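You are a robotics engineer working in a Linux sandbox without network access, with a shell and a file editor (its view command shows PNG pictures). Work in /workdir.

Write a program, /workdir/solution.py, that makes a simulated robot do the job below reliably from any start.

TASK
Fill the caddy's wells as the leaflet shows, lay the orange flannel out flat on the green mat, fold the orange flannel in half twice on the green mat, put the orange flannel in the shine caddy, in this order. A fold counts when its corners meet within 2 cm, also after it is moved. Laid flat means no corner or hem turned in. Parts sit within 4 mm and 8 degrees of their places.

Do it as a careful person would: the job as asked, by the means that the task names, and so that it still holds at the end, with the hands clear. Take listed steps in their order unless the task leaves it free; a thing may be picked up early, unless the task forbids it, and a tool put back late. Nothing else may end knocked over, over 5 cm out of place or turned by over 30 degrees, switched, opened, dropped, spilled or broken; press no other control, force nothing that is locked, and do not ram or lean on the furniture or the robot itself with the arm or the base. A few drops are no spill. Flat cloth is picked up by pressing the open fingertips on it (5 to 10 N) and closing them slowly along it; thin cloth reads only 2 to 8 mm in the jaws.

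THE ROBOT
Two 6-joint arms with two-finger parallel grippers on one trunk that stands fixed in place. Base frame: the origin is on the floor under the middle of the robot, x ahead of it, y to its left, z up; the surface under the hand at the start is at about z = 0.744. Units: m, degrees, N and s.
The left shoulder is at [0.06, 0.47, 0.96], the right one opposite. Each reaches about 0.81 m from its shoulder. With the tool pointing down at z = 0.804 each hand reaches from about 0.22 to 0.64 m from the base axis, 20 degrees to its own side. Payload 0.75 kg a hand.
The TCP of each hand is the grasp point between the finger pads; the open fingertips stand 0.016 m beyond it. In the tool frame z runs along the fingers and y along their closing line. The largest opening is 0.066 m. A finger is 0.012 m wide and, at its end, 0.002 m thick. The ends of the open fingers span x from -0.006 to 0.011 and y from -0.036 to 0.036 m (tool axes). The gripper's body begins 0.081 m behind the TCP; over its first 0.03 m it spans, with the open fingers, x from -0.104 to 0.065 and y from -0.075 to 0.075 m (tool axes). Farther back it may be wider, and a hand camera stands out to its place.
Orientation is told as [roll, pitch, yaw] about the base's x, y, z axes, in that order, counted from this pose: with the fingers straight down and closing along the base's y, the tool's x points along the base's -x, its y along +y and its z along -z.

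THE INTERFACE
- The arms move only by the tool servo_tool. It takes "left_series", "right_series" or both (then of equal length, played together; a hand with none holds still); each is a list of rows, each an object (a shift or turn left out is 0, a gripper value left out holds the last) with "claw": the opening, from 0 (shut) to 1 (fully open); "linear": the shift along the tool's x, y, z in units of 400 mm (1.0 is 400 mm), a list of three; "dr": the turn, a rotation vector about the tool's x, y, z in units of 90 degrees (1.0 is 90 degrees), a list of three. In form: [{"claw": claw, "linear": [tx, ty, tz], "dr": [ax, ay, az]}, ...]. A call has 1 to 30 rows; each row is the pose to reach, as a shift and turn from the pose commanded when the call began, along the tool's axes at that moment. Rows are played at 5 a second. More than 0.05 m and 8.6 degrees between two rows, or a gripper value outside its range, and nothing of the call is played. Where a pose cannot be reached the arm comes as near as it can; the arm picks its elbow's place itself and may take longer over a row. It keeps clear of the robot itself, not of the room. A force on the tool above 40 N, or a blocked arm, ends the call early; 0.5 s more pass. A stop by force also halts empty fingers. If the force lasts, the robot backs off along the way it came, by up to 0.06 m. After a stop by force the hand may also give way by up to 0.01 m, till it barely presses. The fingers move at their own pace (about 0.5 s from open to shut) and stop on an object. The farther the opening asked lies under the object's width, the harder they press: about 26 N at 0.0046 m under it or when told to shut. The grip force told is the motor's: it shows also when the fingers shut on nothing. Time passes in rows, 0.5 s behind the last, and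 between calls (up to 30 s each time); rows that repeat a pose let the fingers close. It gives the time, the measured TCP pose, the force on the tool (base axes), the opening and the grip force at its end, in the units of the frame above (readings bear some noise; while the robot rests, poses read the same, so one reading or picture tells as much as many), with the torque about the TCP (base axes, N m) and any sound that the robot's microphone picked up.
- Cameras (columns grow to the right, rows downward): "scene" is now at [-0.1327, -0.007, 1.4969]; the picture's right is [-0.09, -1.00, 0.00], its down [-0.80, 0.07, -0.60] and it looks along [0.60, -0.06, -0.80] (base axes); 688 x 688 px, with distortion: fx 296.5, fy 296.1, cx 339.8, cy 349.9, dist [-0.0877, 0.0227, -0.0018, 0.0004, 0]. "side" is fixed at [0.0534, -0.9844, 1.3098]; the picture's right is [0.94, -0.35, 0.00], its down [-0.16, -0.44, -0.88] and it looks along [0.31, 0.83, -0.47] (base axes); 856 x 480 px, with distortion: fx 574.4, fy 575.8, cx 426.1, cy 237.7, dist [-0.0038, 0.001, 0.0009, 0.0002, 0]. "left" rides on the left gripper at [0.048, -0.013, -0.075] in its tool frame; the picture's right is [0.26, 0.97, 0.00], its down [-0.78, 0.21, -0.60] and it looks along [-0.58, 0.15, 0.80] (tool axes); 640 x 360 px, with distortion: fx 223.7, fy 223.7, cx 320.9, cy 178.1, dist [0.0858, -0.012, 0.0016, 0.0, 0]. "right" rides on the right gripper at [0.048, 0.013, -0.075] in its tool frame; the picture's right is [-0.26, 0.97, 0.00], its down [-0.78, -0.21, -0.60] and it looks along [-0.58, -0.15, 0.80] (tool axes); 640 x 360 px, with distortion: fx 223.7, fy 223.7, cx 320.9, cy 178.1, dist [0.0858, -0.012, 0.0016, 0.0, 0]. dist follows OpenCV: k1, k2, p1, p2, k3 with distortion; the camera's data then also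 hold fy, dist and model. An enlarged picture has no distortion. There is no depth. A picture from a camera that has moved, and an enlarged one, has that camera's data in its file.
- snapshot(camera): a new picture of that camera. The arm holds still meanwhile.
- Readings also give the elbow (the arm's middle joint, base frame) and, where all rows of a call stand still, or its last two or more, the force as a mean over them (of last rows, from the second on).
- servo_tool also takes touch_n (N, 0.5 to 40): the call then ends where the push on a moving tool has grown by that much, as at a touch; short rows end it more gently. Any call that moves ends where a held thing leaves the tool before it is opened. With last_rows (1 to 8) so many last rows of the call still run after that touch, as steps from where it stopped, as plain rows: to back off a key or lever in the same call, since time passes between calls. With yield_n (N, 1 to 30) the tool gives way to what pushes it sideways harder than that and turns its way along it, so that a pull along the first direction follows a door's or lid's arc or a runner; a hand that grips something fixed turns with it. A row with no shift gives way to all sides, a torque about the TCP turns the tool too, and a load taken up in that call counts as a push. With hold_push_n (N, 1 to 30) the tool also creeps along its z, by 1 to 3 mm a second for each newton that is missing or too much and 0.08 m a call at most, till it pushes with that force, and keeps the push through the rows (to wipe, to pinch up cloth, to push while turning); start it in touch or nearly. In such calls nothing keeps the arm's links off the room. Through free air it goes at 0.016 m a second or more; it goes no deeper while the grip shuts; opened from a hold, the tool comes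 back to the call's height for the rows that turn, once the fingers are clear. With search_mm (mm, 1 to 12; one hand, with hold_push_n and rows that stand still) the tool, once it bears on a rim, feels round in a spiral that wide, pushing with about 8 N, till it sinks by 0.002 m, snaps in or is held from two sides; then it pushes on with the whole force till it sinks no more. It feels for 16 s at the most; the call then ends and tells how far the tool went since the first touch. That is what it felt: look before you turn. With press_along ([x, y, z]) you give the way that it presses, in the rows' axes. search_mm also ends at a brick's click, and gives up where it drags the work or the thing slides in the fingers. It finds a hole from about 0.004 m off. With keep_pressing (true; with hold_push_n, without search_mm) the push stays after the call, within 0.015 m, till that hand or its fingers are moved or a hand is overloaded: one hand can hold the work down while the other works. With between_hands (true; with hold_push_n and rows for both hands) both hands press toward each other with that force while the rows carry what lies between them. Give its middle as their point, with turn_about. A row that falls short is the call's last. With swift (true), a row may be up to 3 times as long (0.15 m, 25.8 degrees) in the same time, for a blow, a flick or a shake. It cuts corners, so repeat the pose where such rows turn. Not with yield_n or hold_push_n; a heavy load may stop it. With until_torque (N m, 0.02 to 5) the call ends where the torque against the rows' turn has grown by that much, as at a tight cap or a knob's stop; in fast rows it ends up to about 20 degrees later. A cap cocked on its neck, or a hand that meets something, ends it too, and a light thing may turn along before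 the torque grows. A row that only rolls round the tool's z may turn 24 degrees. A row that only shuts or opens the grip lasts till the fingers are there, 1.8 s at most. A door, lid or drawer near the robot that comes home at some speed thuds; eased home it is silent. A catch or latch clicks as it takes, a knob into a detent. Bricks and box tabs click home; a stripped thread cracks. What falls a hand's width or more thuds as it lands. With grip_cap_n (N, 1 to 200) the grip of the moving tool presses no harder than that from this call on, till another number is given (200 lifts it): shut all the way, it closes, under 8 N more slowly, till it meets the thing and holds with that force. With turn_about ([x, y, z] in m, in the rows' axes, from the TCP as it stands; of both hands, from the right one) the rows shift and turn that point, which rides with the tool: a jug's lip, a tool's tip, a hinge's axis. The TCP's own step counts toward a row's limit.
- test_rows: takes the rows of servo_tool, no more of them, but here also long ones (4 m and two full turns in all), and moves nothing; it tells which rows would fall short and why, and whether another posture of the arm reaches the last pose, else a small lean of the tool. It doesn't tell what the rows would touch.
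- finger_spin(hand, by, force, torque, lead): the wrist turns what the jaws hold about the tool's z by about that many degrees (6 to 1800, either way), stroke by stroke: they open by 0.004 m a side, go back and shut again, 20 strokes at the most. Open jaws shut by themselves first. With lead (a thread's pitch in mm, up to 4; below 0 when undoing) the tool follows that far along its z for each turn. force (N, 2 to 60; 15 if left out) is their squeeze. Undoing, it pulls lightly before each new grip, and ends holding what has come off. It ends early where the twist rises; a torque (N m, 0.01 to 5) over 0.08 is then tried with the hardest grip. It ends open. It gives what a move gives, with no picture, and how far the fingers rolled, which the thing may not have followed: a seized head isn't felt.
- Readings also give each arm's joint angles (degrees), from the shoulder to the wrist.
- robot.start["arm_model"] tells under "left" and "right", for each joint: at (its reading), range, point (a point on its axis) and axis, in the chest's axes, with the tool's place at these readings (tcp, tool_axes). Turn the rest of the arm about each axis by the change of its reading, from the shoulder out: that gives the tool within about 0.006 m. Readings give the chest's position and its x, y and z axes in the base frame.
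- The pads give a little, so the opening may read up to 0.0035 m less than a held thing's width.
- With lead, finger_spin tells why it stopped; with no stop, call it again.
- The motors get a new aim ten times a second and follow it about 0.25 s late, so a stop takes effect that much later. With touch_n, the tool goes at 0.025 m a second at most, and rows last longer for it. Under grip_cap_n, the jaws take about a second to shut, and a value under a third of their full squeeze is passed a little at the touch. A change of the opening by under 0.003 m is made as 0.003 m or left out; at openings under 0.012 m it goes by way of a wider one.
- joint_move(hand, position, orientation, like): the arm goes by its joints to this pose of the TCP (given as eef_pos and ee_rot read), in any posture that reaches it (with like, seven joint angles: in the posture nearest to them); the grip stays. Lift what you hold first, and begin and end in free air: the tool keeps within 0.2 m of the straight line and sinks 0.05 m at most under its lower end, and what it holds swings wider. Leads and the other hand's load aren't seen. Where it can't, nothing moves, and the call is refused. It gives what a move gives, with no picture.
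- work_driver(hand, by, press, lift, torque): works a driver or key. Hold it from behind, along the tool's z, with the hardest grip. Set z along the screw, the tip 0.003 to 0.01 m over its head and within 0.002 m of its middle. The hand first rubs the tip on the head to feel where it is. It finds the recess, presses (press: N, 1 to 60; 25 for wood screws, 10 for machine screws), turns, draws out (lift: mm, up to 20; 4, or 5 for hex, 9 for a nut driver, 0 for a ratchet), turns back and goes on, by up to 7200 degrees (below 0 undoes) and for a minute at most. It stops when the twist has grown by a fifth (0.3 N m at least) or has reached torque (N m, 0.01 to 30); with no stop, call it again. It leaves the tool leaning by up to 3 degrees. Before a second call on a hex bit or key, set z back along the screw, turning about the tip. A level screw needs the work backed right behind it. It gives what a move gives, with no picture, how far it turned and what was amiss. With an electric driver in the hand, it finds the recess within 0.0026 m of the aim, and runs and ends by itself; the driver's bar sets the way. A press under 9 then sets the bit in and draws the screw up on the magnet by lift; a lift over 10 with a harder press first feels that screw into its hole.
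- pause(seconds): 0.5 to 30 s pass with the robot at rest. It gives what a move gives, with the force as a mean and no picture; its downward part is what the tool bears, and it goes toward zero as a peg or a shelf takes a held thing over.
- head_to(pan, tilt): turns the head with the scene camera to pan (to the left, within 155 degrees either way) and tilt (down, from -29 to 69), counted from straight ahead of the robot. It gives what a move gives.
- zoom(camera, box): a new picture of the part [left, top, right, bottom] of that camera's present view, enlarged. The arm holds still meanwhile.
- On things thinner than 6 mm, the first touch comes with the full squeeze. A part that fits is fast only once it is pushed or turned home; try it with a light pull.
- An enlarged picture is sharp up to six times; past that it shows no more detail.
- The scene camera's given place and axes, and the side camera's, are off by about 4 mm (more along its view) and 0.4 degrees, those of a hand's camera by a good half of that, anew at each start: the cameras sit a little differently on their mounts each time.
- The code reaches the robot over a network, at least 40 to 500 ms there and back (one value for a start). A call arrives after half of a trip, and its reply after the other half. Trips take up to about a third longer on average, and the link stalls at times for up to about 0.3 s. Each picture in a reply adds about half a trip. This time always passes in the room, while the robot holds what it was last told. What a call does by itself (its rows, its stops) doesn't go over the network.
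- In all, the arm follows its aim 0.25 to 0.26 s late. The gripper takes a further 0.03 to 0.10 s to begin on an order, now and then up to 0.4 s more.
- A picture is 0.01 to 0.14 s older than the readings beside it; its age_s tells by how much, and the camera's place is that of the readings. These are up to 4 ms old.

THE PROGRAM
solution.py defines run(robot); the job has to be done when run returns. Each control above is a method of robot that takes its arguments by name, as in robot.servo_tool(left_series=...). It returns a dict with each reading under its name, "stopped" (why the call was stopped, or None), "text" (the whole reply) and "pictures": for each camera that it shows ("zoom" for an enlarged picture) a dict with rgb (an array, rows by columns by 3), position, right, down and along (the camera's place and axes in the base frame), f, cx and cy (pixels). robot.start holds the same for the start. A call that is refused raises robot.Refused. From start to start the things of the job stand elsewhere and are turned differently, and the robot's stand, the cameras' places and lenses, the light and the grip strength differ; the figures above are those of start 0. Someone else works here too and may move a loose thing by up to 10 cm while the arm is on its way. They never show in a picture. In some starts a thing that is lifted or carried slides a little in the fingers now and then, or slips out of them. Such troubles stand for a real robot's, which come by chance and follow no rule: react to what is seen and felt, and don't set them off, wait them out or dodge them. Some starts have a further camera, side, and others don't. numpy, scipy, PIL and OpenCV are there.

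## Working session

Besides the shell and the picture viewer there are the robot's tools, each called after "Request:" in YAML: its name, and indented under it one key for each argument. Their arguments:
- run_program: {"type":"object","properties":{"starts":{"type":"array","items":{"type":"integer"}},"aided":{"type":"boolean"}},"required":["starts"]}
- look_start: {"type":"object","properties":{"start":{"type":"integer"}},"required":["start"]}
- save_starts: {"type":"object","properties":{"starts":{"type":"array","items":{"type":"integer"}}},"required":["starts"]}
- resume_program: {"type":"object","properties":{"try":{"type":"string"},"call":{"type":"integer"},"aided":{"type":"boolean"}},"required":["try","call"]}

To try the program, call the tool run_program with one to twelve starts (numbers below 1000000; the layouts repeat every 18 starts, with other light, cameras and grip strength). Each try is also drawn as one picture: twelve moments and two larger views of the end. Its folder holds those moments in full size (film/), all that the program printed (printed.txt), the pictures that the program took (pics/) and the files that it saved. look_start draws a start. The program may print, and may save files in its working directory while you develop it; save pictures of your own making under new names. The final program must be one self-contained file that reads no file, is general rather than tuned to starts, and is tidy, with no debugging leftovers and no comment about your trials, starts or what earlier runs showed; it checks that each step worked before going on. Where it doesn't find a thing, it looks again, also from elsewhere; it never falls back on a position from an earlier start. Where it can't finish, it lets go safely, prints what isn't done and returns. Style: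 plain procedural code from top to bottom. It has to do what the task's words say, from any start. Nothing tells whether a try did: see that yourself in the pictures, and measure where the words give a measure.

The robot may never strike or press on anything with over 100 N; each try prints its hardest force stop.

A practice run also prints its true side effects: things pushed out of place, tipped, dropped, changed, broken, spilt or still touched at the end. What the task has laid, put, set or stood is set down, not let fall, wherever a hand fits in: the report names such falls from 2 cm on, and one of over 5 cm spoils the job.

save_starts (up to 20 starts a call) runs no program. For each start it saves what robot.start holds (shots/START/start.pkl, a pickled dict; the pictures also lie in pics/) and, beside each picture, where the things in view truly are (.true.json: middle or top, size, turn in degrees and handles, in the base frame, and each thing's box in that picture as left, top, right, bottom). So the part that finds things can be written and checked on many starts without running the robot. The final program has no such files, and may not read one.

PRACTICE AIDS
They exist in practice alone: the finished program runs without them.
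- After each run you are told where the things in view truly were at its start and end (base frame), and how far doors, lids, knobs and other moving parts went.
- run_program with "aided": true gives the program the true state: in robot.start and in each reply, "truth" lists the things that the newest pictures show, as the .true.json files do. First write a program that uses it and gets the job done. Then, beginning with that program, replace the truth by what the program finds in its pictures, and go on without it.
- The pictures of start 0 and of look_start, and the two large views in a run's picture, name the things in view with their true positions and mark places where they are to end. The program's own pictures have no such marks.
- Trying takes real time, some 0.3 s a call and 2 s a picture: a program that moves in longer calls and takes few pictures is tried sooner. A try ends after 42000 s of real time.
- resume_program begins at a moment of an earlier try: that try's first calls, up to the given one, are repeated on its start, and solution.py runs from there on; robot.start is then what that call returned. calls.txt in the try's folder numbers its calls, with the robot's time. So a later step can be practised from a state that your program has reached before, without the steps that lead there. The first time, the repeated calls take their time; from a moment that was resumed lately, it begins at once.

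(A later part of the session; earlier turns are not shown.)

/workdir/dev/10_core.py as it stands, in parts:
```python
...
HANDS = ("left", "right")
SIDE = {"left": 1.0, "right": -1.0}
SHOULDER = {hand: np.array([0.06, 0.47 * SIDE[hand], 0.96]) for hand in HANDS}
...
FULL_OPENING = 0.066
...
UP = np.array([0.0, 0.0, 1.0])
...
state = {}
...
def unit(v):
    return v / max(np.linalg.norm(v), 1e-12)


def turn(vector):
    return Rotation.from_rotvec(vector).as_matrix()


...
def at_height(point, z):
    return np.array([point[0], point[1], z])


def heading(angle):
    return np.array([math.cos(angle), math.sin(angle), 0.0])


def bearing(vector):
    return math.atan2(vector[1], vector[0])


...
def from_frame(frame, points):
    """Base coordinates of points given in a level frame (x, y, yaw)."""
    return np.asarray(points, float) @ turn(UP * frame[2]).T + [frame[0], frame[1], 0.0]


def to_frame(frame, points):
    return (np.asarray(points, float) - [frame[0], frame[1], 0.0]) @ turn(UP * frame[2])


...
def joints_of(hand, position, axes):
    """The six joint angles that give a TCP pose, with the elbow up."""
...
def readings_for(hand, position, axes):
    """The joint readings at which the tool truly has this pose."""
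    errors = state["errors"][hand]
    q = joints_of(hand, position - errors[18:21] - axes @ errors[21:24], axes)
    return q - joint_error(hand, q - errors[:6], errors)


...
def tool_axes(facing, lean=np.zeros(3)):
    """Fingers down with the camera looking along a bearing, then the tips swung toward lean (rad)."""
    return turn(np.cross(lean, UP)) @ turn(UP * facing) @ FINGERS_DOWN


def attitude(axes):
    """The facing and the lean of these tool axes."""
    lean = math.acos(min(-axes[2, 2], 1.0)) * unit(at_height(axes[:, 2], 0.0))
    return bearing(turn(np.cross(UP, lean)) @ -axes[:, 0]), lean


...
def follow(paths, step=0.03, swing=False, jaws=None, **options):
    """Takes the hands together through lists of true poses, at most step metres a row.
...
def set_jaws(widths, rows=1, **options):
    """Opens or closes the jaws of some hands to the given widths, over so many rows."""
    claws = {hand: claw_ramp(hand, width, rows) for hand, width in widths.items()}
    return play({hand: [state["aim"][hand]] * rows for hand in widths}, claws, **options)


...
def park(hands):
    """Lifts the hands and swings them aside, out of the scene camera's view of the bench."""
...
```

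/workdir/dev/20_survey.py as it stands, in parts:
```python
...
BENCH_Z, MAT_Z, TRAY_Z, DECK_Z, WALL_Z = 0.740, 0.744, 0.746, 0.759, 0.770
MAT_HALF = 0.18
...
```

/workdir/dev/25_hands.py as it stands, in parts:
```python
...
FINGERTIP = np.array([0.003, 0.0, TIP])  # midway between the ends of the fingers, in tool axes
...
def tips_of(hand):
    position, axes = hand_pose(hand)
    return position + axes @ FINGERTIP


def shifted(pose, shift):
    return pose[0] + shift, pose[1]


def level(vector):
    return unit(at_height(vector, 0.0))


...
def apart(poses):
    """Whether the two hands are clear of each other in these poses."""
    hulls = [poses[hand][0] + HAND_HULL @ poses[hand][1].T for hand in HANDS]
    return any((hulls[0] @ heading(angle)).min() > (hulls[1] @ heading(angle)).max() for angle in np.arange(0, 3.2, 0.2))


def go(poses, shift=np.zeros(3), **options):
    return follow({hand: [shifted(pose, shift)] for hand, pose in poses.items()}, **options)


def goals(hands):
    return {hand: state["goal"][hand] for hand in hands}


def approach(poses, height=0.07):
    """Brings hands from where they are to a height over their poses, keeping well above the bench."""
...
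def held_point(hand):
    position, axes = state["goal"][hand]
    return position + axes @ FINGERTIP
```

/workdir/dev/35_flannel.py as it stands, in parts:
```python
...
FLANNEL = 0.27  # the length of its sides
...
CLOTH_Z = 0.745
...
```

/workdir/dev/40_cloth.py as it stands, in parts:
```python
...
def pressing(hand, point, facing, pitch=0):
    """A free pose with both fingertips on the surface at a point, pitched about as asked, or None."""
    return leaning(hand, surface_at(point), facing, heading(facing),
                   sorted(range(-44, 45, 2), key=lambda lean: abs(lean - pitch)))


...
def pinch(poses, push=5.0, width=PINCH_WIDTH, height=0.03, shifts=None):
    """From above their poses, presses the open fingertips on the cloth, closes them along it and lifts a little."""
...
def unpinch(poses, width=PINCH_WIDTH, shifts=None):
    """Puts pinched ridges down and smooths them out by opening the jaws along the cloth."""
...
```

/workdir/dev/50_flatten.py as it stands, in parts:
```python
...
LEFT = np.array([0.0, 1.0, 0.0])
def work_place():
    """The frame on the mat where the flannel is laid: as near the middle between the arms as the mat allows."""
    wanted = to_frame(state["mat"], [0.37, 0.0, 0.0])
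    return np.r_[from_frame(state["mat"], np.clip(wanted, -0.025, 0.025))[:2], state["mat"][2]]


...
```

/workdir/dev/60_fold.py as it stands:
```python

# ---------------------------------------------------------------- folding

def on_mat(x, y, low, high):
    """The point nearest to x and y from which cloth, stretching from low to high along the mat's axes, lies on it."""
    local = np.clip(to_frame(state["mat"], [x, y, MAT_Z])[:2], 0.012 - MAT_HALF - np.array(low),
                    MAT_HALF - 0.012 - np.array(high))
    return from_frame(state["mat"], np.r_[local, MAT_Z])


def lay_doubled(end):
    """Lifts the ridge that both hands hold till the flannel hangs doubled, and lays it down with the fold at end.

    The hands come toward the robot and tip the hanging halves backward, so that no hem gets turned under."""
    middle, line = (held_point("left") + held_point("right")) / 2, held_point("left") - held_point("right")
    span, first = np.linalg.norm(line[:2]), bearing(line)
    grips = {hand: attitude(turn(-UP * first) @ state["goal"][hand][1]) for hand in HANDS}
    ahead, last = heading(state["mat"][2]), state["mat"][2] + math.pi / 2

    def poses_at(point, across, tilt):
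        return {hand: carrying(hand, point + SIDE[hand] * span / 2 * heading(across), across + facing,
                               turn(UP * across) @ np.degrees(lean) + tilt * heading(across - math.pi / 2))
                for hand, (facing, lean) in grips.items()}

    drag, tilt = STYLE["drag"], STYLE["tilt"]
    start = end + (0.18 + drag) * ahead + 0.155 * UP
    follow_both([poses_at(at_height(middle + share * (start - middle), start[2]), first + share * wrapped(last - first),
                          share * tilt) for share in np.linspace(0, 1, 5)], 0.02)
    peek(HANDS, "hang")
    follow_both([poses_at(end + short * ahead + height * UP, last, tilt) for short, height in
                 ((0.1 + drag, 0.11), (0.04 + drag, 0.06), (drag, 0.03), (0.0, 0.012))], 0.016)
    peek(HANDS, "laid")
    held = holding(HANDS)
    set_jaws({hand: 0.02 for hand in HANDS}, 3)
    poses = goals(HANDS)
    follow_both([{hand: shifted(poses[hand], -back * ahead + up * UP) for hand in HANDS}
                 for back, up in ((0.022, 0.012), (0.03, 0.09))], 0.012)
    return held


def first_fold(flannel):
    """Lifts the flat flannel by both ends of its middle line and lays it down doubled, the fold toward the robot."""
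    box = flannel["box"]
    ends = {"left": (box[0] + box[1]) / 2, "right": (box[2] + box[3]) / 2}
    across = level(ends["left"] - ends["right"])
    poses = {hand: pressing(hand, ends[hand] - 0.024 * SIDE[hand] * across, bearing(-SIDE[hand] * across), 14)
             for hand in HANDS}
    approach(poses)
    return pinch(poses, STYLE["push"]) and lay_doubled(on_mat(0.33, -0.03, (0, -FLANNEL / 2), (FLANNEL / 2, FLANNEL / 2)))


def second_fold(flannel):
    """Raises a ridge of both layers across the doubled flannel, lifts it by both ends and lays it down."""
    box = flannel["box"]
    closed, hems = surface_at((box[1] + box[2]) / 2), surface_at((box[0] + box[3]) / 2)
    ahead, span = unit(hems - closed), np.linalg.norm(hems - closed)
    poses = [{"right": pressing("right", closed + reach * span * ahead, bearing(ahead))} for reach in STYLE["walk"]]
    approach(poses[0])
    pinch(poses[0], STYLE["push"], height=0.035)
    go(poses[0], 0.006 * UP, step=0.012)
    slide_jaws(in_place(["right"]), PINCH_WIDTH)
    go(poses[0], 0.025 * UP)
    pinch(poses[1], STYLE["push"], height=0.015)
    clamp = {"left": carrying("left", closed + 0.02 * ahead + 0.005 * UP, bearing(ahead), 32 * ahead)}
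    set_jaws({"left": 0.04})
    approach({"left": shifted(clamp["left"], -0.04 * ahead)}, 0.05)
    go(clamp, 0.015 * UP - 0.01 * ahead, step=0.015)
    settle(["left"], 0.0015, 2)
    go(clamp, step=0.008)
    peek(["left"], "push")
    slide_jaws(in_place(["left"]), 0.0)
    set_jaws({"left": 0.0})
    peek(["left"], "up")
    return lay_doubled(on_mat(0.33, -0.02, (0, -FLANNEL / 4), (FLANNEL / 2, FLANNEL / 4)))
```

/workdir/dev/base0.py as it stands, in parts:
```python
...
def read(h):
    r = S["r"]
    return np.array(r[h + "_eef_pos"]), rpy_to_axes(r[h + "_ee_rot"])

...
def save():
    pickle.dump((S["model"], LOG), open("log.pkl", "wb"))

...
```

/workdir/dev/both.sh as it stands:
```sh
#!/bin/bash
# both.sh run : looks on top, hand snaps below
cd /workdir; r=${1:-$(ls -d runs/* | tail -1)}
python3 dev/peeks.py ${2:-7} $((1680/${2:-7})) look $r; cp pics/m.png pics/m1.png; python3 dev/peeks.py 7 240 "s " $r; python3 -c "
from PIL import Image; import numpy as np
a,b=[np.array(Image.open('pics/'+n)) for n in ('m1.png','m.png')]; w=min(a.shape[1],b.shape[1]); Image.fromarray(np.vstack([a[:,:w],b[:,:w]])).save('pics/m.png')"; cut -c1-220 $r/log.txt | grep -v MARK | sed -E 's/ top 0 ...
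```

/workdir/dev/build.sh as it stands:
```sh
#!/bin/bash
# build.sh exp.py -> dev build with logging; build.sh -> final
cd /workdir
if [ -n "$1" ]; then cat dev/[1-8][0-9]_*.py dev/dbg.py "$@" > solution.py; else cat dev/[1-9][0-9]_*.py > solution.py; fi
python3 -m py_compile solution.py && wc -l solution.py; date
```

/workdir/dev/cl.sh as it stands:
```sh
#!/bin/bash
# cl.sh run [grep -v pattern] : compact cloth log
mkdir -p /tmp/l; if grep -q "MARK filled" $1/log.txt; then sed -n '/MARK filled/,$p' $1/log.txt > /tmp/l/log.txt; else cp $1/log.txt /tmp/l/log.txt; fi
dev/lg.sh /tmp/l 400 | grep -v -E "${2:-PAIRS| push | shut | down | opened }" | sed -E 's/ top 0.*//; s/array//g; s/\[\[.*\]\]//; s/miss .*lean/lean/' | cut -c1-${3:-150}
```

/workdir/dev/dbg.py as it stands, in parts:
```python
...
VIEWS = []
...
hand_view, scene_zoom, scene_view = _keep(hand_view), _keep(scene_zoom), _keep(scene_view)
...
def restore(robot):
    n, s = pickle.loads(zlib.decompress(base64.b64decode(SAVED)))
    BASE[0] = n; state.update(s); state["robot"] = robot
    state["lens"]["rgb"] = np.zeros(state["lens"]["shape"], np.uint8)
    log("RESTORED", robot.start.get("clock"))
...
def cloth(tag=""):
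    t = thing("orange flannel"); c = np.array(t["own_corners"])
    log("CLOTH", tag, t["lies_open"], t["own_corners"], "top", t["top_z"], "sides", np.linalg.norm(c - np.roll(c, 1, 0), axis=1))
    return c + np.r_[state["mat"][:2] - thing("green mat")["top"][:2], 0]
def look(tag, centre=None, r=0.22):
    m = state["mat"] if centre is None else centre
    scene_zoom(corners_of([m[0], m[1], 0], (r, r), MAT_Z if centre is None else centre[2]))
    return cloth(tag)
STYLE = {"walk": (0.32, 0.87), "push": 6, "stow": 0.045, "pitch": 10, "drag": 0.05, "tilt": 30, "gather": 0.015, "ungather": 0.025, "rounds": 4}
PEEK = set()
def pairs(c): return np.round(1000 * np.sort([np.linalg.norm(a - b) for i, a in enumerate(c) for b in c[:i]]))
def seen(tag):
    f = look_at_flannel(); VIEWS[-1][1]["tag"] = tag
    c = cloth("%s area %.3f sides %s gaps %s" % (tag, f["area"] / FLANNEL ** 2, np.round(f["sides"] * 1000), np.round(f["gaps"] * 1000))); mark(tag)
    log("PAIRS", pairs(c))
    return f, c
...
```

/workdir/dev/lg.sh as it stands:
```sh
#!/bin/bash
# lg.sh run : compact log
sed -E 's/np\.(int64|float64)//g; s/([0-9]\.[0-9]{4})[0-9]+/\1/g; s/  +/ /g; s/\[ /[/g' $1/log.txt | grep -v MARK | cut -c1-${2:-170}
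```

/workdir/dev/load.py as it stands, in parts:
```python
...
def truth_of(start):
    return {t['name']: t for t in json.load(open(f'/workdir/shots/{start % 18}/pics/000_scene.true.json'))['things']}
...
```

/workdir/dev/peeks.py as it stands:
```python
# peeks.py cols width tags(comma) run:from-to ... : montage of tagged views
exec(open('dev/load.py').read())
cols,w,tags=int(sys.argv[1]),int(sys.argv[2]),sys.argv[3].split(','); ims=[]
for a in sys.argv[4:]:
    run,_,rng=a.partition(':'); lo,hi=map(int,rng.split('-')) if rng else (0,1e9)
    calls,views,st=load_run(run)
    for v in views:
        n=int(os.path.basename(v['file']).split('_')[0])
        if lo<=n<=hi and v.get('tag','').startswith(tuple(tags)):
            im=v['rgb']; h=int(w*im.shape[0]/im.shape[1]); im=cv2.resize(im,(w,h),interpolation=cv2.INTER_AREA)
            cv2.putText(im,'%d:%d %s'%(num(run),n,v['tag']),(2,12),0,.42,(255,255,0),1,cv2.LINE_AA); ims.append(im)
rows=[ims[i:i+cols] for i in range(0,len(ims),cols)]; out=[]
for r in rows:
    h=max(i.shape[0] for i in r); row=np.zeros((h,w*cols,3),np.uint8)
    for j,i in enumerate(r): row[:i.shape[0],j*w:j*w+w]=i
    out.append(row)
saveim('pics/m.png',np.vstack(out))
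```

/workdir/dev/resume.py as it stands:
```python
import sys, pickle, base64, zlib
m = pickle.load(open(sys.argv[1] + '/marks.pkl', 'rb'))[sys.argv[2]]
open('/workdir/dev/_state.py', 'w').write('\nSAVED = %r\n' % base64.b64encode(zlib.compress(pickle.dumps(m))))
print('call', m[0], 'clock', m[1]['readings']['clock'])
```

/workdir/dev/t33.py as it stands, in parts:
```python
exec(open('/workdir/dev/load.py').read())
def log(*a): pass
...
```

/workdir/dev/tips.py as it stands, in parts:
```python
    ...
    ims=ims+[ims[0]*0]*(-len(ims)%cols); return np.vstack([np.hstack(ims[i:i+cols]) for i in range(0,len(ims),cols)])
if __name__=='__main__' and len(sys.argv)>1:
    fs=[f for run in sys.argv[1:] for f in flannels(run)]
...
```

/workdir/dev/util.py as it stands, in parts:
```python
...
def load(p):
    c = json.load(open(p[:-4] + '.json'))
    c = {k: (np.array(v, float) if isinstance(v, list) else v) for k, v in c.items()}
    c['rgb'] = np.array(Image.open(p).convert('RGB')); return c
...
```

```bash
cd /workdir && python3 - <<'E'
s=open('dev/60_fold.py').read()
s=s.replace('''def on_mat(x, y, low, high):
    """The point nearest to x and y from which cloth, stretching from low to high along the mat's axes, lies on it."""
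    local = np.clip(to_frame(state["mat"], [x, y, MAT_Z])[:2], 0.012 - MAT_HALF - np.array(low),
                    MAT_HALF - 0.012 - np.array(high))
    return from_frame(state["mat"], np.r_[local, MAT_Z])
''','''def fold_place(x, y, way, width):
    """The point nearest to x and y where the middle of a fold can lie, with the cloth on the mat in a direction from it."""
    cloth = from_frame((0, 0, way - state["mat"][2]), [[depth, side * width / 2, 0] for depth in (0, FLANNEL / 2) for side in (1, -1)])
    local = np.clip(to_frame(state["mat"], [x, y, MAT_Z]), 0.012 - MAT_HALF - cloth.min(0), MAT_HALF - 0.012 - cloth.max(0))
    return from_frame(state["mat"], at_height(local, MAT_Z))
''')
s=s.replace('def lay_doubled(end):','def lay_doubled(end, way):').replace('ahead, last = heading(state["mat"][2]), state["mat"][2] + math.pi / 2','ahead, last = heading(way), way + math.pi / 2')
s=s.replace('''    return pinch(poses, STYLE["push"]) and lay_doubled(on_mat(0.33, -0.03, (0, -FLANNEL / 2), (FLANNEL / 2, FLANNEL / 2)))''','''    way = state["mat"][2]
    return pinch(poses, STYLE["push"]) and lay_doubled(fold_place(0.33, -0.03, way, FLANNEL), way)''')
s=s.replace('''    return lay_doubled(on_mat(0.33, -0.02, (0, -FLANNEL / 4), (FLANNEL / 2, FLANNEL / 4)))''','''    return lay_doubled(fold_place(0.33, -0.06, SECOND_WAY, FLANNEL / 2), SECOND_WAY)


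def stow(flannel):
    """Grips all four corners of the folded flannel at once and trails it into the caddy's tray."""
    box = flannel["box"]
    corner = max(box, key=lambda point: point @ heading(SECOND_WAY - math.pi / 4))
    inward = level(box.mean(0) - corner)
    poses = {"right": pressing("right", corner + STYLE["stow"] * inward, bearing(-inward))}
    approach(poses)
    pinch(poses, STYLE["push"], FULL_OPENING, shifts={"right": STYLE["gather"] * inward})
    end, way = from_frame(state["caddy"], [0.085, -0.055, TRAY_Z]), state["caddy"][2] - math.pi / 4
    start = from_frame(state["caddy"], [-0.03, 0.09, TRAY_Z])
    follow({"right": [carrying("right", at_height(held_point("right"), 0.96), bearing(-inward)),
                      carrying("right", at_height(start, 0.96), way)]}, step=0.02)
    peek(["right"], "hang")
    follow({"right": [carrying("right", start + share * (end - start) + height * UP, way)
                      for share, height in ((0.1, 0.17), (0.45, 0.12), (0.8, 0.05), (1.0, 0.012))]}, step=0.016)
    peek(["right"], "laid")
    set_jaws({"right": 0.05}, 5)
    go(goals(["right"]), 0.14 * UP, step=0.015)''')
s=s.replace('''# ---------------------------------------------------------------- folding
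''','''# ---------------------------------------------------------------- folding

SECOND_WAY = math.radians(35)  # the direction in which the flannel lies from its second fold

''')
open('dev/60_fold.py','w').write(s)
E
sed -i 's/"stow": 0.045/"stow": 0.03/' dev/dbg.py
cat > dev/dry.py <<'E'
# kinematic dry run of the folds and the stow on all mats
exec(open('/workdir/dev/load.py').read())
exec([l for l in open('/workdir/dev/dbg.py') if l.startswith('STYLE')][0])
def log(*a): pass
def peek(*a): pass
def show(*a): pass
TRACE=[]
def play(aims, claws=None, **o):
    for h,p in aims.items():
        for pose in p: TRACE.append((h,joints_of(h,*pose),pose))
        state['aim'][h]=p[-1]
    return {'stopped':None}
def hand_pose(h): return state['goal'][h]
def opening(h): return 0.002
def reset_aim(h): pass
def take_stock(h): pass
_carrying=carrying; SHORT=[]
def carrying(hand, point, *a, **k):
    p=_carrying(hand, point, *a, **k); SHORT.append(np.linalg.norm(p[0]+p[1]@FINGERTIP-point)); return p
_fb=follow_both; CLASH=[]
def follow_both(poses, step):
    CLASH.extend(not apart(p) for p in poses); _fb(poses, step)
def setup(n, seed=0):
    t=truth_of(n); m=t['green mat']['top']; rng=np.random.default_rng(seed)
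    state.update(mat=np.array([m[0],m[1],0.0]),caddy=np.array([m[0]-.01,m[1]-.325,0.0]),errors={h:np.r_[rng.normal(0,.03,6)*(seed>0),np.zeros(24)] for h in HANDS},trim={h:np.zeros(6) for h in HANDS},going={h:np.zeros(6) for h in HANDS},goal={},aim={},slant={h:0. for h in HANDS})
    for h in HANDS:
        f=math.radians(35)*SIDE[h]; state['goal'][h]=state['aim'][h]=(at_height(SHOULDER[h]+.27*heading(f),1.06),tool_axes(f))
def report(tag):
    out=''
    for h in HANDS:
        q=np.degrees([x[1] for x in TRACE if x[0]==h])
        if len(q): out+=' %s q2<%3.0f q4 %4.0f..%3.0f q5 %3.0f..%3.0f q6 %4.0f..%3.0f j%3.0f'%(h[0],q[:,1].max(),q[:,3].min(),q[:,3].max(),q[:,4].min(),q[:,4].max(),q[:,5].min(),q[:,5].max(),np.abs(np.diff(q,axis=0)).max())
    print(tag,out,'short %.0f'%(1000*max(SHORT,default=0)),'clash',sum(CLASH)); TRACE.clear(); SHORT.clear(); CLASH.clear()
def rect(end,way,w,d=.135): return from_frame((end[0],end[1],way),[[d,w/2,CLOTH_Z],[0,w/2,CLOTH_Z],[0,-w/2,CLOTH_Z],[d,-w/2,CLOTH_Z]])
if __name__=='__main__':
  for k,f in enumerate((first_fold,second_fold,stow)):
    for n in (0,1,2,5,14,16):
        setup(n,int(sys.argv[1])); w=work_place()
        box=[rect(w-[.135,0,0],0,.27,.27),rect(fold_place(.33,-.03,0,.27),0,.27),rect(fold_place(.33,-.06,SECOND_WAY,.135),SECOND_WAY,.135)][k]
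        try: f({'box':box}); park(HANDS)
        except Exception as e: print('ERR',repr(e))
        report('%s %2d'%(f.__name__[:5],n))
E
python3 dev/dry.py 0
```

```text
first  0  l q2< 62 q4  -12.. 52 q5  28.. 89 q6  -24.. 44 j  8 r q2< 39 q4 -139.. 24 q5   7.. 89 q6  -78.. 86 j 37 short 0 clash 0
first  1  l q2< 73 q4  -15.. 60 q5  23.. 89 q6  -32.. 52 j 10 r q2< 50 q4 -139.. 19 q5   7.. 89 q6  -78.. 86 j 37 short 0 clash 0
first  2  l q2< 66 q4  -11.. 52 q5  28.. 89 q6  -24.. 47 j  8 r q2< 44 q4 -139.. 21 q5   7.. 89 q6  -78.. 86 j 37 short 0 clash 0
first  5  l q2< 49 q4  -18.. 92 q5  15.. 89 q6  -58.. 67 j 16 r q2< 56 q4  -69.. 14 q5  21.. 89 q6  -55.. 38 j 12 short 0 clash 0
first 14  l q2< 44 q4  -20.. 92 q5  15.. 89 q6  -58.. 65 j 16 r q2< 51 q4  -69.. 15 q5  21.. 89 q6  -53.. 38 j 12 short 0 clash 0
first 16  l q2< 58 q4  -15.. 73 q5  19.. 89 q6  -41.. 62 j 13 r q2< 58 q4  -86.. 15 q5  16.. 89 q6  -62.. 53 j 15 short 0 clash 0
secon  0  l q2< 73 q4   -0.. 65 q5  26.. 89 q6  -98..  0 j  8 r q2< 62 q4 -137..  6 q5   8.. 89 q6 -172..177 j348 short 0 clash 11
secon  1  l q2< 73 q4   -0.. 63 q5  27.. 89 q6  -98..  0 j  6 r q2< 64 q4  -23..  7 q5  13.. 89 q6   -0..122 j 10 short 0 clash 8
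secon  2  l q2< 73 q4   -0.. 65 q5  26.. 89 q6  -98..  0 j  8 r q2< 62 q4 -137..  6 q5   8.. 89 q6 -172..177 j348 short 0 clash 11
secon  5  l q2< 55 q4   -0.. 69 q5  31.. 89 q6 -100..  0 j  7 r q2< 73 q4  -58..  0 q5  53.. 89 q6   -0..167 j  9 short 0 clash 11
secon 14  l q2< 55 q4   -0.. 69 q5  31.. 89 q6 -100..  0 j  7 r q2< 73 q4  -58..  0 q5  53.. 89 q6   -0..167 j  9 short 0 clash 11
secon 16  l q2< 62 q4   -0.. 66 q5  32.. 89 q6  -95..  0 j  7 r q2< 72 q4  -59..  0 q5  21.. 89 q6   -0..164 j 11 short 0 clash 11
stow  0  r q2< 67 q4   -0.. -0 q5  44.. 99 q6   -0.. 65 j 13 short 0 clash 0
stow  1  r q2< 73 q4   -2..  1 q5  59.. 93 q6   -0.. 60 j 10 short 0 clash 0
stow  2  r q2< 67 q4   -0.. -0 q5  51.. 99 q6   -0.. 63 j 11 short 0 clash 0
stow  5  r q2< 72 q4  -10..  0 q5  54.. 89 q6   -0.. 86 j 10 short 0 clash 0
stow 14  r q2< 72 q4  -10..  0 q5  42.. 89 q6   -0.. 96 j 12 short 0 clash 0
stow 16  r q2< 73 q4  -19..  1 q5  60.. 89 q6   -0.. 77 j  8 short 0 clash 0
```

```bash
cd /workdir && python3 - <<'E'
s=open('dev/60_fold.py').read()
a=s.index('    def poses_at(point, across, tilt):'); b=s.index('    drag, tilt = STYLE')
s=s[:a]+'''    def poses_at(point, across, tilt):
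        return {hand: tilted(hand, point + SIDE[hand] * span / 2 * heading(across), across + facing,
                             turn(UP * across) @ np.degrees(lean), tilt * heading(across - math.pi / 2))
                for hand, (facing, lean) in grips.items()}

'''+s[b:]
s=s.replace('''def lay_doubled(end, way):''','''def tilted(hand, point, facing, lean, tilt):
    """A pose with a lean and as much of a further tilt as leaves the wrist bent."""
    for share in np.linspace(1, 0, 11):
        pose = carrying(hand, point, facing, lean + share * tilt)
        joints = np.degrees(readings_for(hand, *pose))
        if abs(joints[3]) < 80 and joints[4] > 18 and abs(joints[5]) < 150:
            break
    return pose


def lay_doubled(end, way):''')
s=s.replace('fold_place(0.33, -0.06, SECOND_WAY','fold_place(*SECOND_AT, SECOND_WAY').replace('SECOND_WAY = math','SECOND_AT = (0.35, -0.06)\nSECOND_WAY = math')
open('dev/60_fold.py','w').write(s)
E
cat > dev/t34.py <<'E'
__name__='x'
exec(open('/workdir/dev/dry.py').read())
_t=tilted; T=[]
def tilted(hand,point,facing,lean,tilt):
    p=_t(hand,point,facing,lean,tilt); T.append((hand,np.degrees(attitude(p[1])[1])@unit(tilt))); return p
def tl(): 
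    r=[[round(v) for h,v in T if h==k][-5:] for k in HANDS]; T.clear(); return '%s %s'%(r[0][::2],r[1][::2])
for n in (0,1,5,14):
    setup(n); first_fold({'box':rect(work_place()-[.135,0,0],0,.27,.27)}); report('f1 %2d %s'%(n,tl()))
for w,at in ((50,(.35,-.06)),(60,(.35,-.06)),(60,(.37,-.03))):
  SECOND_WAY=math.radians(w); SECOND_AT=at
  for n in (0,1,5,14):
    setup(n); second_fold({'box':rect(fold_place(.33,-.03,0,.27),0,.27)}); report('%d %2d %s'%(w,n,tl()))
E
python3 dev/t34.py | cut -c1-175
```

```text
f1  0 [30, 30, 30] [30, 18, 6]  l q2< 62 q4  -12.. 52 q5  28.. 86 q6  -24.. 44 j  8 r q2< 39 q4   -8.. 24 q5  19.. 86 q6  -78.. -3 j  5 short 0 clash 0
f1  1 [30, 30, 30] [30, 18, 6]  l q2< 73 q4  -15.. 60 q5  23.. 86 q6  -32.. 52 j  7 r q2< 50 q4   -8.. 21 q5  19.. 86 q6  -78.. -4 j  4 short 0 clash 0
f1  5 [30, 24, 9] [30, 30, 30]  l q2< 49 q4  -18.. 23 q5  19.. 86 q6    3.. 67 j  5 r q2< 56 q4  -69.. 14 q5  21.. 86 q6  -55.. 38 j  6 short 0 clash 0
f1 14 [30, 24, 9] [30, 30, 30]  l q2< 44 q4  -20.. 23 q5  19.. 86 q6    3.. 65 j  5 r q2< 51 q4  -69.. 15 q5  21.. 86 q6  -53.. 38 j  6 short 0 clash 0
50  0 [21, 21, 21] [32, 30, 18]  l q2< 73 q4    0.. 56 q5  38.. 89 q6  -98..  0 j  8 r q2< 64 q4   -0..  8 q5  21.. 86 q6    4.. 85 j 10 short 0 clash 11
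50  1 [21, 21, 21] [38, 30, 21]  l q2< 73 q4    0.. 54 q5  37.. 89 q6  -98..  0 j  7 r q2< 65 q4   -0.. 12 q5  19.. 86 q6    4.. 82 j  7 short 0 clash 11
50  5 [30, 30, 26] [48, 30, 21]  l q2< 64 q4    0.. 58 q5  44.. 89 q6 -100..  0 j  7 r q2< 73 q4  -62.. -1 q5  45.. 86 q6    4..152 j  7 short 0 clash 11
50 14 [30, 30, 26] [48, 30, 21]  l q2< 64 q4    0.. 58 q5  44.. 89 q6 -100..  0 j  7 r q2< 73 q4  -62.. -1 q5  45.. 86 q6    4..152 j  7 short 0 clash 11
60  0 [21, 21, 21] [34, 30, 21]  l q2< 77 q4    0.. 52 q5  47.. 89 q6  -98..  0 j  8 r q2< 63 q4   -0.. 24 q5  20.. 86 q6    4.. 75 j  9 short 9 clash 10
60  1 [21, 21, 20] [40, 30, 24]  l q2< 77 q4    0.. 51 q5  46.. 89 q6  -98..  0 j  7 r q2< 66 q4   -0.. 31 q5  20.. 86 q6    4.. 71 j  8 short 9 clash 7
60  5 [30, 30, 27] [46, 30, 21]  l q2< 73 q4    0.. 55 q5  44.. 89 q6 -100..  0 j  7 r q2< 73 q4  -68.. -1 q5  37.. 86 q6    4..149 j  7 short 0 clash 11
60 14 [30, 30, 27] [46, 30, 21]  l q2< 73 q4    0.. 55 q5  44.. 89 q6 -100..  0 j  7 r q2< 73 q4  -68.. -1 q5  37.. 86 q6    4..149 j  7 short 0 clash 11
60  0 [21, 21, 20] [38, 30, 24]  l q2< 76 q4    0.. 52 q5  46.. 89 q6  -98..  0 j  7 r q2< 64 q4   -0.. 32 q5  18.. 86 q6    4.. 73 j  6 short 9 clash 7
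60  1 [21, 21, 20] [40, 30, 24]  l q2< 77 q4    0.. 51 q5  46.. 89 q6  -98..  0 j  7 r q2< 66 q4   -0.. 31 q5  20.. 86 q6    4.. 71 j  8 short 9 clash 7
60  5 [30, 30, 27] [60, 30, 24]  l q2< 67 q4    0.. 57 q5  44.. 89 q6 -100..  0 j  7 r q2< 73 q4  -78.. -1 q5  32.. 86 q6    4..148 j 13 short 11 clash 11
60 14 [30, 30, 27] [60, 30, 24]  l q2< 67 q4    0.. 57 q5  44.. 89 q6 -100..  0 j  7 r q2< 73 q4  -78.. -1 q5  32.. 86 q6    4..148 j 13 short 11 clash 11
```

```bash
cd /workdir && sed -i 's/math.radians(35)  # the direction/math.radians(50)  # the direction/' dev/60_fold.py && cat > dev/e23.py <<'E'

@guarded
def run(robot):
    restore(robot)
    f, c = seen("look")
    PEEK.update(["up", "hang", "laid"])
    second_fold(f); park(HANDS)
    f, c = seen("look fold2")
    PEEK.update(["push"])
    stow(f); park(HANDS)
    look("look stowed", np.r_[state["caddy"][:2], TRAY_Z], 0.16); VIEWS[-1][1]["tag"] = "look stowed"; log("PAIRS", pairs(cloth()))
E
python3 dev/resume.py runs/035_start12 "look fold1" && dev/build.sh dev/_state.py dev/e23.py
```

```text
call 411 clock 728.6
1990 solution.py
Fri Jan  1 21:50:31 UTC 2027
```

Request:
resume_program:
  try: "035_start12"
  call: 411
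  aided: true

```text
start 12: the program ran to its end; ended at 863 s after 63 calls; force stops 0; side effects: none; picture: runs/036_start12/film.png
truly, at the start (base frame, m): wax tin middle [0.24, 0.217, 0.753], turned 143.0 degrees; dauber middle [0.265, 0.424, 0.779], turned 169.0 degrees; cream jar middle [0.317, 0.267, 0.764], turned -90.0 degrees; edge dye bottle middle [0.333, 0.174, 0.777], turned -100.0 degrees; orange flannel middle [0.496, 0.279, 0.756], its own corners [[0.525, 0.268, 0.741], [0.498, 0.177, 0.741], [0.547, 0.194, 0.744], [0.43, 0.31, 0.741]], 29% lying open; green mat top [0.395, -0.085, 0.744], turned -90.0 degrees; caddy top [0.425, -0.41, 0.746], turned -90.0 degrees; steel shank middle [0.33, 0.523, 0.76], turned 0.0 degrees; heel dowel middle [0.423, 0.525, 0.769], turned 0.0 degrees; heel dowel middle [0.468, 0.525, 0.769], turned 0.0 degrees; cork filler middle [0.397, 0.586, 0.76], turned 0.0 degrees; rubber top piece middle [0.294, 0.585, 0.762], turned 0.0 degrees
truly, at the end (base frame, m): wax tin middle [0.28, -0.327, 0.759], turned 19.0 degrees; dauber middle [0.28, -0.39, 0.785], turned 131.0 degrees; cream jar middle [0.279, -0.447, 0.77], turned 111.0 degrees; edge dye bottle middle [0.279, -0.505, 0.783], turned 118.0 degrees; orange flannel middle [0.382, -0.022, 0.749], its own corners [[0.476, 0.006, 0.746], [0.466, -0.027, 0.75], [0.47, -0.037, 0.747], [0.472, -0.032, 0.746]], 28% lying open; green mat top [0.395, -0.085, 0.744], turned -90.0 degrees; caddy top [0.424, -0.41, 0.746], turned -90.0 degrees; rubber top piece middle [0.294, 0.585, 0.762], turned 0.0 degrees; dark heel lift middle [0.294, 0.673, 0.761], turned 0.0 degrees; cork filler middle [0.397, 0.586, 0.76], turned 0.0 degrees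; dark heel lift middle [0.394, 0.673, 0.761], turned 0.0 degrees; steel shank middle [0.33, 0.523, 0.76], turned 0.0 degrees; parts board middle [0.395, 0.665, 0.756], turned -90.0 degrees; heel dowel middle [0.423, 0.525, 0.769], turned 0.0 degrees; leather sole middle [0.395, 0.773, 0.768], turned 0.0 degrees; heel dowel middle [0.468, 0.525, 0.769], turned 0.0 degrees
```

```bash
cd /workdir && r=$(ls -d runs/* | tail -1) && dev/both.sh $r 7 >/dev/null; dev/cl.sh $r "XXXX" 150
```

```text
411 t729 RESTORED 729.2
413 t729 CLOTH look area 0.527 sides [283. 135. 281. 136.] gaps [2. 5. 2. 7.] 0.52 
413 t729 PAIRS [9. 16. 265. 272. 276. 283.]
419 t740 push right [0.3685 -0.0456 0.7488] lean 0 Fz 12.0 w 0.0456 0.1
421 t749 shut right [0.3706 -0.048 0.7483] lean 0 Fz 8.9 w 0.0024 8.6
423 t752 up right [0.3686 -0.0501 0.7806] lean 0 Fz -4.5 w 0.0022 8.2
430 t761 push right [0.4412 -0.0495 0.7485] lean 0 Fz 9.2 w 0.0452 0.8
431 t765 STOPPED servo_tool stopped in row 8 (right hand): the held thing left the tool; the commanded pose is now the measured one
433 t773 shut right [0.4452 -0.0464 0.7486] lean 1 Fz 9.7 w 0.0041 11.0
435 t775 up right [0.4393 -0.0526 0.7587] lean 0 Fz -5.7 w 0.0041 10.2
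442 t786 push left [0.3408 -0.0501 0.75 ] lean 32 Fz 3.9 w 0.0396 0.0
444 t795 up left [0.3424 -0.0512 0.7496] lean 32 Fz 3.1 w 0.0036 12.8
447 t801 CLOTH hang 0.09 
448 t806 laid left [0.3156 -0.0262 0.7566] lean 38 Fz 3.3 w 0.0032 11.4
448 t806 laid right [0.3865 -0.0906 0.7584] lean 21 Fz -2.9 w 0.0041 11.0
449 t806 CLOTH laid 0.26 
455 t823 CLOTH look fold2 area 0.287 sides [164. 145. 139. 136.] gaps [26. 0. 2. 6.] 0.29 
455 t823 PAIRS [5. 7. 9. 44. 44. 49.]
460 t834 push right [0.4723 -0.0038 0.7475] lean 16 Fz 9.5 w 0.066 0.1
463 t840 shut right [0.4733 -0.0164 0.7477] lean 16 Fz 6.6 w 0.0 23.4
465 t842 up right [0.4531 -0.011 0.7697] lean 16 Fz -5.8 w 0.0 22.9
468 t848 CLOTH hang 0.28 
469 t854 laid right [0.4714 -0.4603 0.758 ] lean 0 Fz 3.0 w 0.0 23.3
470 t854 CLOTH laid 0.28 
474 t862 CLOTH look stowed 0.28 
474 t862 CLOTH 0.28 
474 t862 PAIRS [5. 9. 11. 35. 38. 43.]
```

View /workdir/pics/m.png

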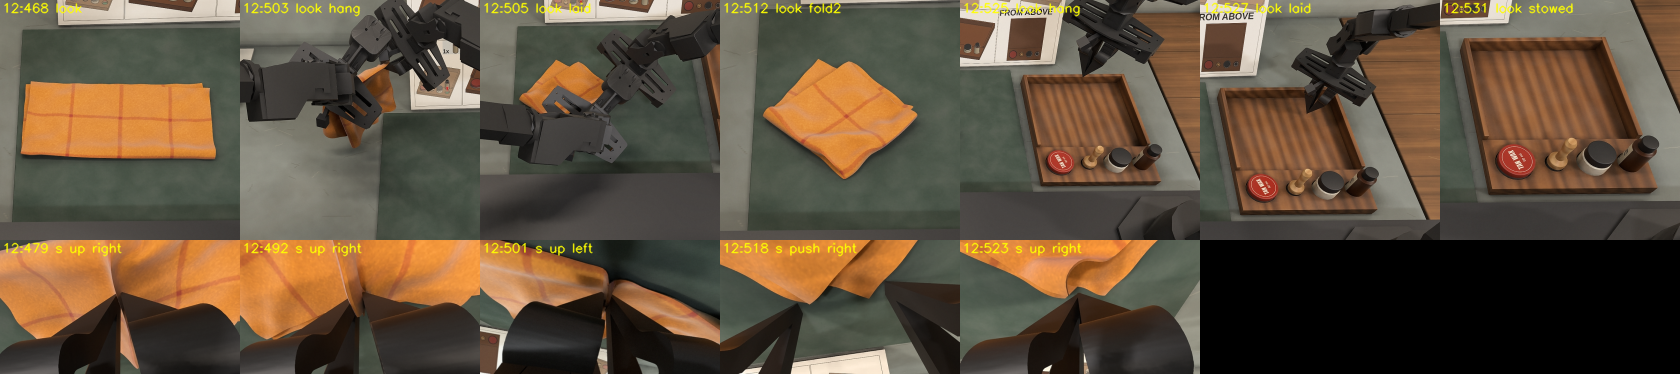

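```bash
cd /workdir && r=runs/036_start12 && grep -E "CLOTH" $r/log.txt | head -5 | cut -c1-260 && python3 -c "
from PIL import Image; import glob
fs=[glob.glob('$r/pics/%d_*.png'%n)[0] for n in (512,492,501)]
a=Image.open(fs[0]).resize((600,600)); b=Image.open(fs[1]).resize((450,300)); c=Image.open(fs[2]).resize((450,300))
m=Image.new('RGB',(1050,600)); m.paste(a,(0,0)); m.paste(b,(600,0)); m.paste(c,(600,300)); m.save('pics/m.png')"
```

```text
413 t729 CLOTH look area 0.527 sides [283. 135. 281. 136.] gaps [2. 5. 2. 7.] 0.52 [[0.455, 0.084, 0.749], [0.46, 0.077, 0.75], [0.444, -0.199, 0.749], [0.455, -0.188, 0.748]] top 0.759 sides [0.272  0.0087 0.2765 0.0156]
447 t801 CLOTH hang 0.09 [[0.53, 0.102, 0.765], [0.559, 0.098, 0.804], [0.542, 0.065, 0.79], [0.544, 0.064, 0.793]] top 0.917 sides [0.0492 0.0488 0.0397 0.0037]
449 t806 CLOTH laid 0.26 [[0.477, 0.012, 0.749], [0.466, -0.032, 0.753], [0.469, -0.036, 0.747], [0.472, -0.033, 0.747]] top 0.777 sides [0.0453 0.0455 0.0078 0.0042]
455 t823 CLOTH look fold2 area 0.287 sides [164. 145. 139. 136.] gaps [26.  0.  2.  6.] 0.29 [[0.478, 0.011, 0.748], [0.468, -0.031, 0.754], [0.469, -0.037, 0.748], [0.472, -0.033, 0.748]] top 0.766 sides [0.0444 0.0436 0.0085 0.005 ]
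468 t848 CLOTH hang 0.28 [[0.476, 0.006, 0.746], [0.466, -0.027, 0.75], [0.47, -0.037, 0.747], [0.472, -0.032, 0.746]] top 0.769 sides [0.0382 0.0347 0.0112 0.0055]
```

View /workdir/pics/m.png

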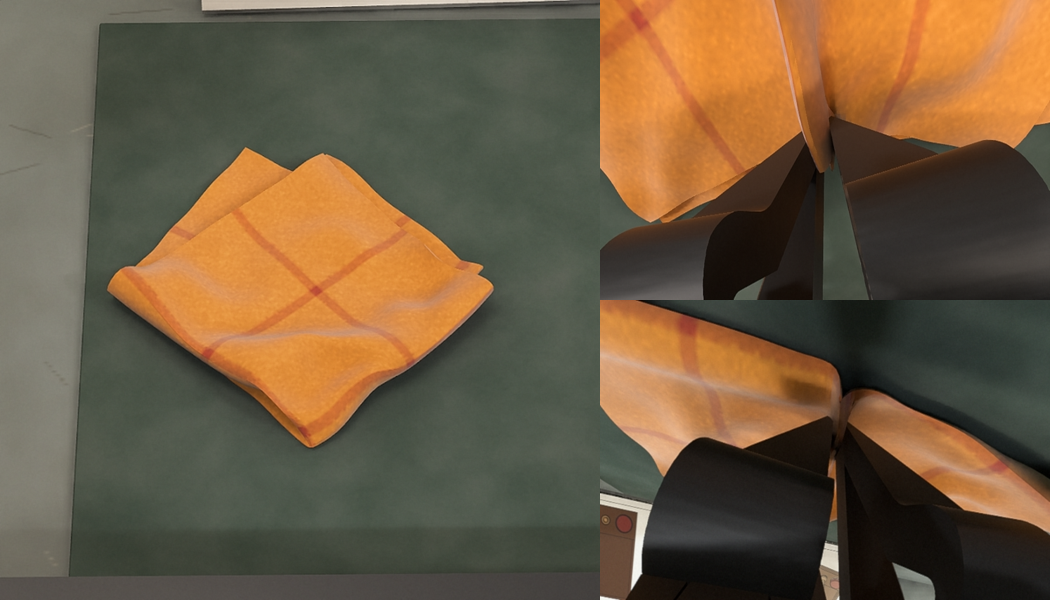

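```bash
cd /workdir
cat > dev/e24.py <<'E'

def trial(hand, point, facing, width, shift, tag):
    poses = {hand: pressing(hand, point, facing)}
    approach(poses)
    pinch(poses, 6, width, shifts={hand: shift})
    go(goals([hand]), 0.04 * UP, step=0.015)
    hand_view(hand, (140, 30, 500, 270)); VIEWS[-1][1]["tag"] = "s high " + hand
    log("TRIAL", tag, "w", opening(hand), "tips", tips_of(hand)); cloth()
    go({hand: shifted(poses[hand], -0.3 * shift + 0.008 * UP)}, step=0.012)
    set_jaws({hand: 0.05}, 5)
    go(goals([hand]), 0.06 * UP)
    park([hand])

@guarded
def run(robot):
    restore(robot)
    f, c = seen("look")
    PEEK.update(["push", "shut"])
    inward = unit(np.array([-1.0, -1, 0]))
    trial("left", c[:2].mean(0) + 0.026 * inward, bearing(inward), 0.066, 0 * inward, "beak")
    f, c = seen("look 1")
    hem = c[2:].mean(0)
    trial("right", np.array([hem[0] - 0.025, c[2:, 1].min() + 0.015, 0]), 0.0, 0.046, 0.019 * LEFT, "edge")
    f, c = seen("look 2")
E
dev/build.sh dev/_state.py dev/e24.py
```

```text
2003 solution.py
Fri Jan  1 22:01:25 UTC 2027
```

Request:
resume_program:
  try: "035_start12"
  call: 411
  aided: true

```text
start 12: the program ran to its end; ended at 805 s after 41 calls; force stops 0; side effects: none; picture: runs/037_start12/film.png
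truly, at the start (base frame, m): wax tin middle [0.24, 0.217, 0.753], turned 143.0 degrees; dauber middle [0.265, 0.424, 0.779], turned 169.0 degrees; cream jar middle [0.317, 0.267, 0.764], turned -90.0 degrees; edge dye bottle middle [0.333, 0.174, 0.777], turned -100.0 degrees; orange flannel middle [0.496, 0.279, 0.756], its own corners [[0.525, 0.268, 0.741], [0.498, 0.177, 0.741], [0.547, 0.194, 0.744], [0.43, 0.31, 0.741]], 29% lying open; green mat top [0.395, -0.085, 0.744], turned -90.0 degrees; caddy top [0.425, -0.41, 0.746], turned -90.0 degrees; steel shank middle [0.33, 0.523, 0.76], turned 0.0 degrees; heel dowel middle [0.423, 0.525, 0.769], turned 0.0 degrees; heel dowel middle [0.468, 0.525, 0.769], turned 0.0 degrees; cork filler middle [0.397, 0.586, 0.76], turned 0.0 degrees; rubber top piece middle [0.294, 0.585, 0.762], turned 0.0 degrees
truly, at the end (base frame, m): wax tin middle [0.28, -0.327, 0.759], turned 19.0 degrees; dauber middle [0.28, -0.39, 0.785], turned 131.0 degrees; cream jar middle [0.279, -0.447, 0.77], turned 111.0 degrees; edge dye bottle middle [0.279, -0.505, 0.783], turned 118.0 degrees; orange flannel middle [0.403, -0.043, 0.751], its own corners [[0.472, 0.075, 0.748], [0.471, 0.072, 0.752], [0.453, -0.171, 0.748], [0.472, -0.15, 0.748]], 43% lying open; green mat top [0.395, -0.085, 0.744], turned -90.0 degrees; caddy top [0.424, -0.41, 0.746], turned -90.0 degrees; rubber top piece middle [0.294, 0.585, 0.762], turned 0.0 degrees; dark heel lift middle [0.294, 0.673, 0.761], turned 0.0 degrees; dark heel lift middle [0.394, 0.673, 0.761], turned 0.0 degrees; cork filler middle [0.397, 0.586, 0.76], turned 0.0 degrees; steel shank middle [0.33, 0.523, 0.76], turned 0.0 degrees; parts board middle [0.395, 0.665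, 0.756], turned -90.0 degrees; heel dowel middle [0.423, 0.525, 0.769], turned 0.0 degrees; leather sole middle [0.395, 0.773, 0.768], turned 0.0 degrees; heel dowel middle [0.468, 0.525, 0.769], turned 0.0 degrees
```

```bash
cd /workdir && r=$(ls -d runs/* | tail -1) && dev/both.sh $r 7 >/dev/null; dev/lg.sh $r 250 | grep -v PAIRS | sed -E 's/ top 0.*//; s/miss .*lean/lean/; s/area.*gaps//'
```

```text
411 t729 RESTORED 729.2
413 t729 CLOTH look  [2. 5. 2. 7.] 0.52 [[0.455, 0.084, 0.749], [0.46, 0.077, 0.75], [0.444, -0.199, 0.749], [0.455, -0.188, 0.748]]
419 t743 push left [0.4398 0.0645 0.7488] lean 0 Fz 9.6 w 0.066 0.0
422 t758 shut left [0.4414 0.0649 0.7483] lean 0 Fz 8.9 w 0.0032 10.2
425 t761 up left [0.441 0.0643 0.779 ] lean 0 Fz -4.9 w 0.0032 10.5
427 t763 TRIAL beak w 0.0032 tips [0.4384 0.0672 0.8165]
427 t763 CLOTH 0.41 [[0.457, 0.082, 0.829], [0.452, 0.069, 0.832], [0.456, -0.163, 0.749], [0.467, -0.151, 0.748]]
433 t775 CLOTH look 1  [5. 18. 13. 6.] 0.42 [[0.463, 0.081, 0.749], [0.462, 0.075, 0.757], [0.456, -0.163, 0.749], [0.467, -0.151, 0.748]]
438 t785 push right [0.4366 -0.141 0.7477] lean 0 Fz 9.0 w 0.0452 0.1
441 t789 shut right [0.4398 -0.1289 0.7481] lean 0 Fz 8.8 w 0.002 11.9
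444 t792 up right [0.4362 -0.1228 0.7755] lean 0 Fz -5.4 w 0.002 12.3
446 t793 TRIAL edge w 0.002 tips [0.4349 -0.1245 0.8148]
446 t793 CLOTH 0.41 [[0.468, 0.079, 0.748], [0.467, 0.076, 0.753], [0.451, -0.131, 0.815], [0.47, -0.159, 0.748]]
452 t804 CLOTH look 2  [2. 21. 12. 14.] 0.43 [[0.472, 0.075, 0.748], [0.471, 0.072, 0.752], [0.453, -0.171, 0.748], [0.472, -0.15, 0.748]]
```

View /workdir/pics/m.png

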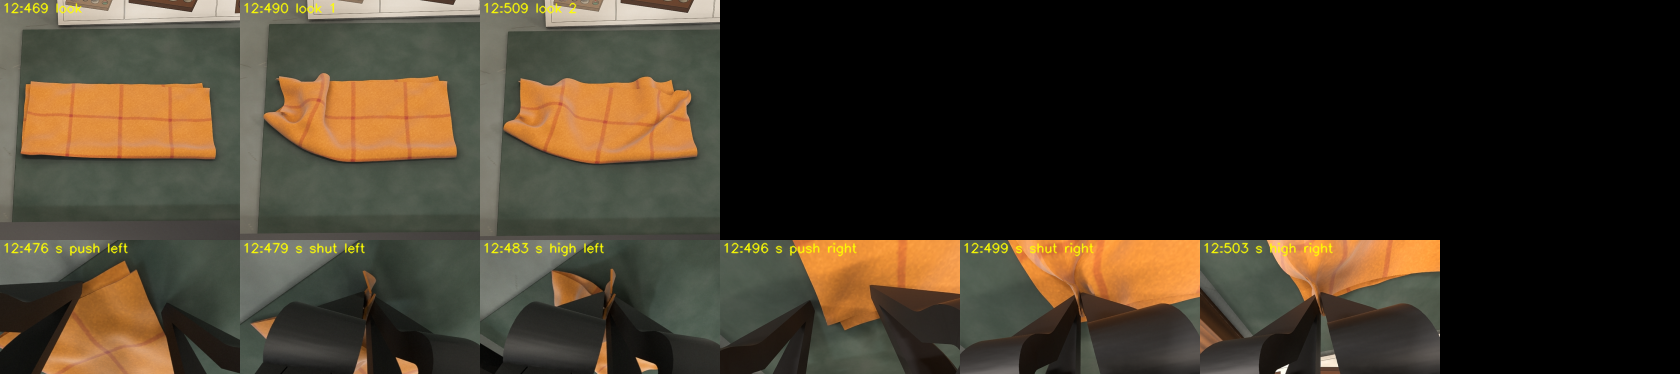

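```bash
cd /workdir
cat > dev/e25.py <<'E'

def trial(hand, point, facing, width, push, tag):
    poses = {hand: pressing(hand, point, facing)}
    approach(poses)
    pinch(poses, push, width)
    log("TRIAL", tag, push, "w", opening(hand), "tips", tips_of(hand)); cloth()
    unpinch(poses)

@guarded
def run(robot):
    restore(robot)
    f, c = seen("look")
    PEEK.update(["up"])
    for push, y in ((10, -0.06), (18, 0.05), (28, 0.0)):
        c = cloth()
        trial("right", c.mean(0) + [-0.016, y, 0], 0.0, 0.045, push, "hem")
        park(HANDS); f, c = seen("look 1")
E
dev/build.sh dev/_state.py dev/e25.py
```

```text
1996 solution.py
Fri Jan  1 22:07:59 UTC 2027
```

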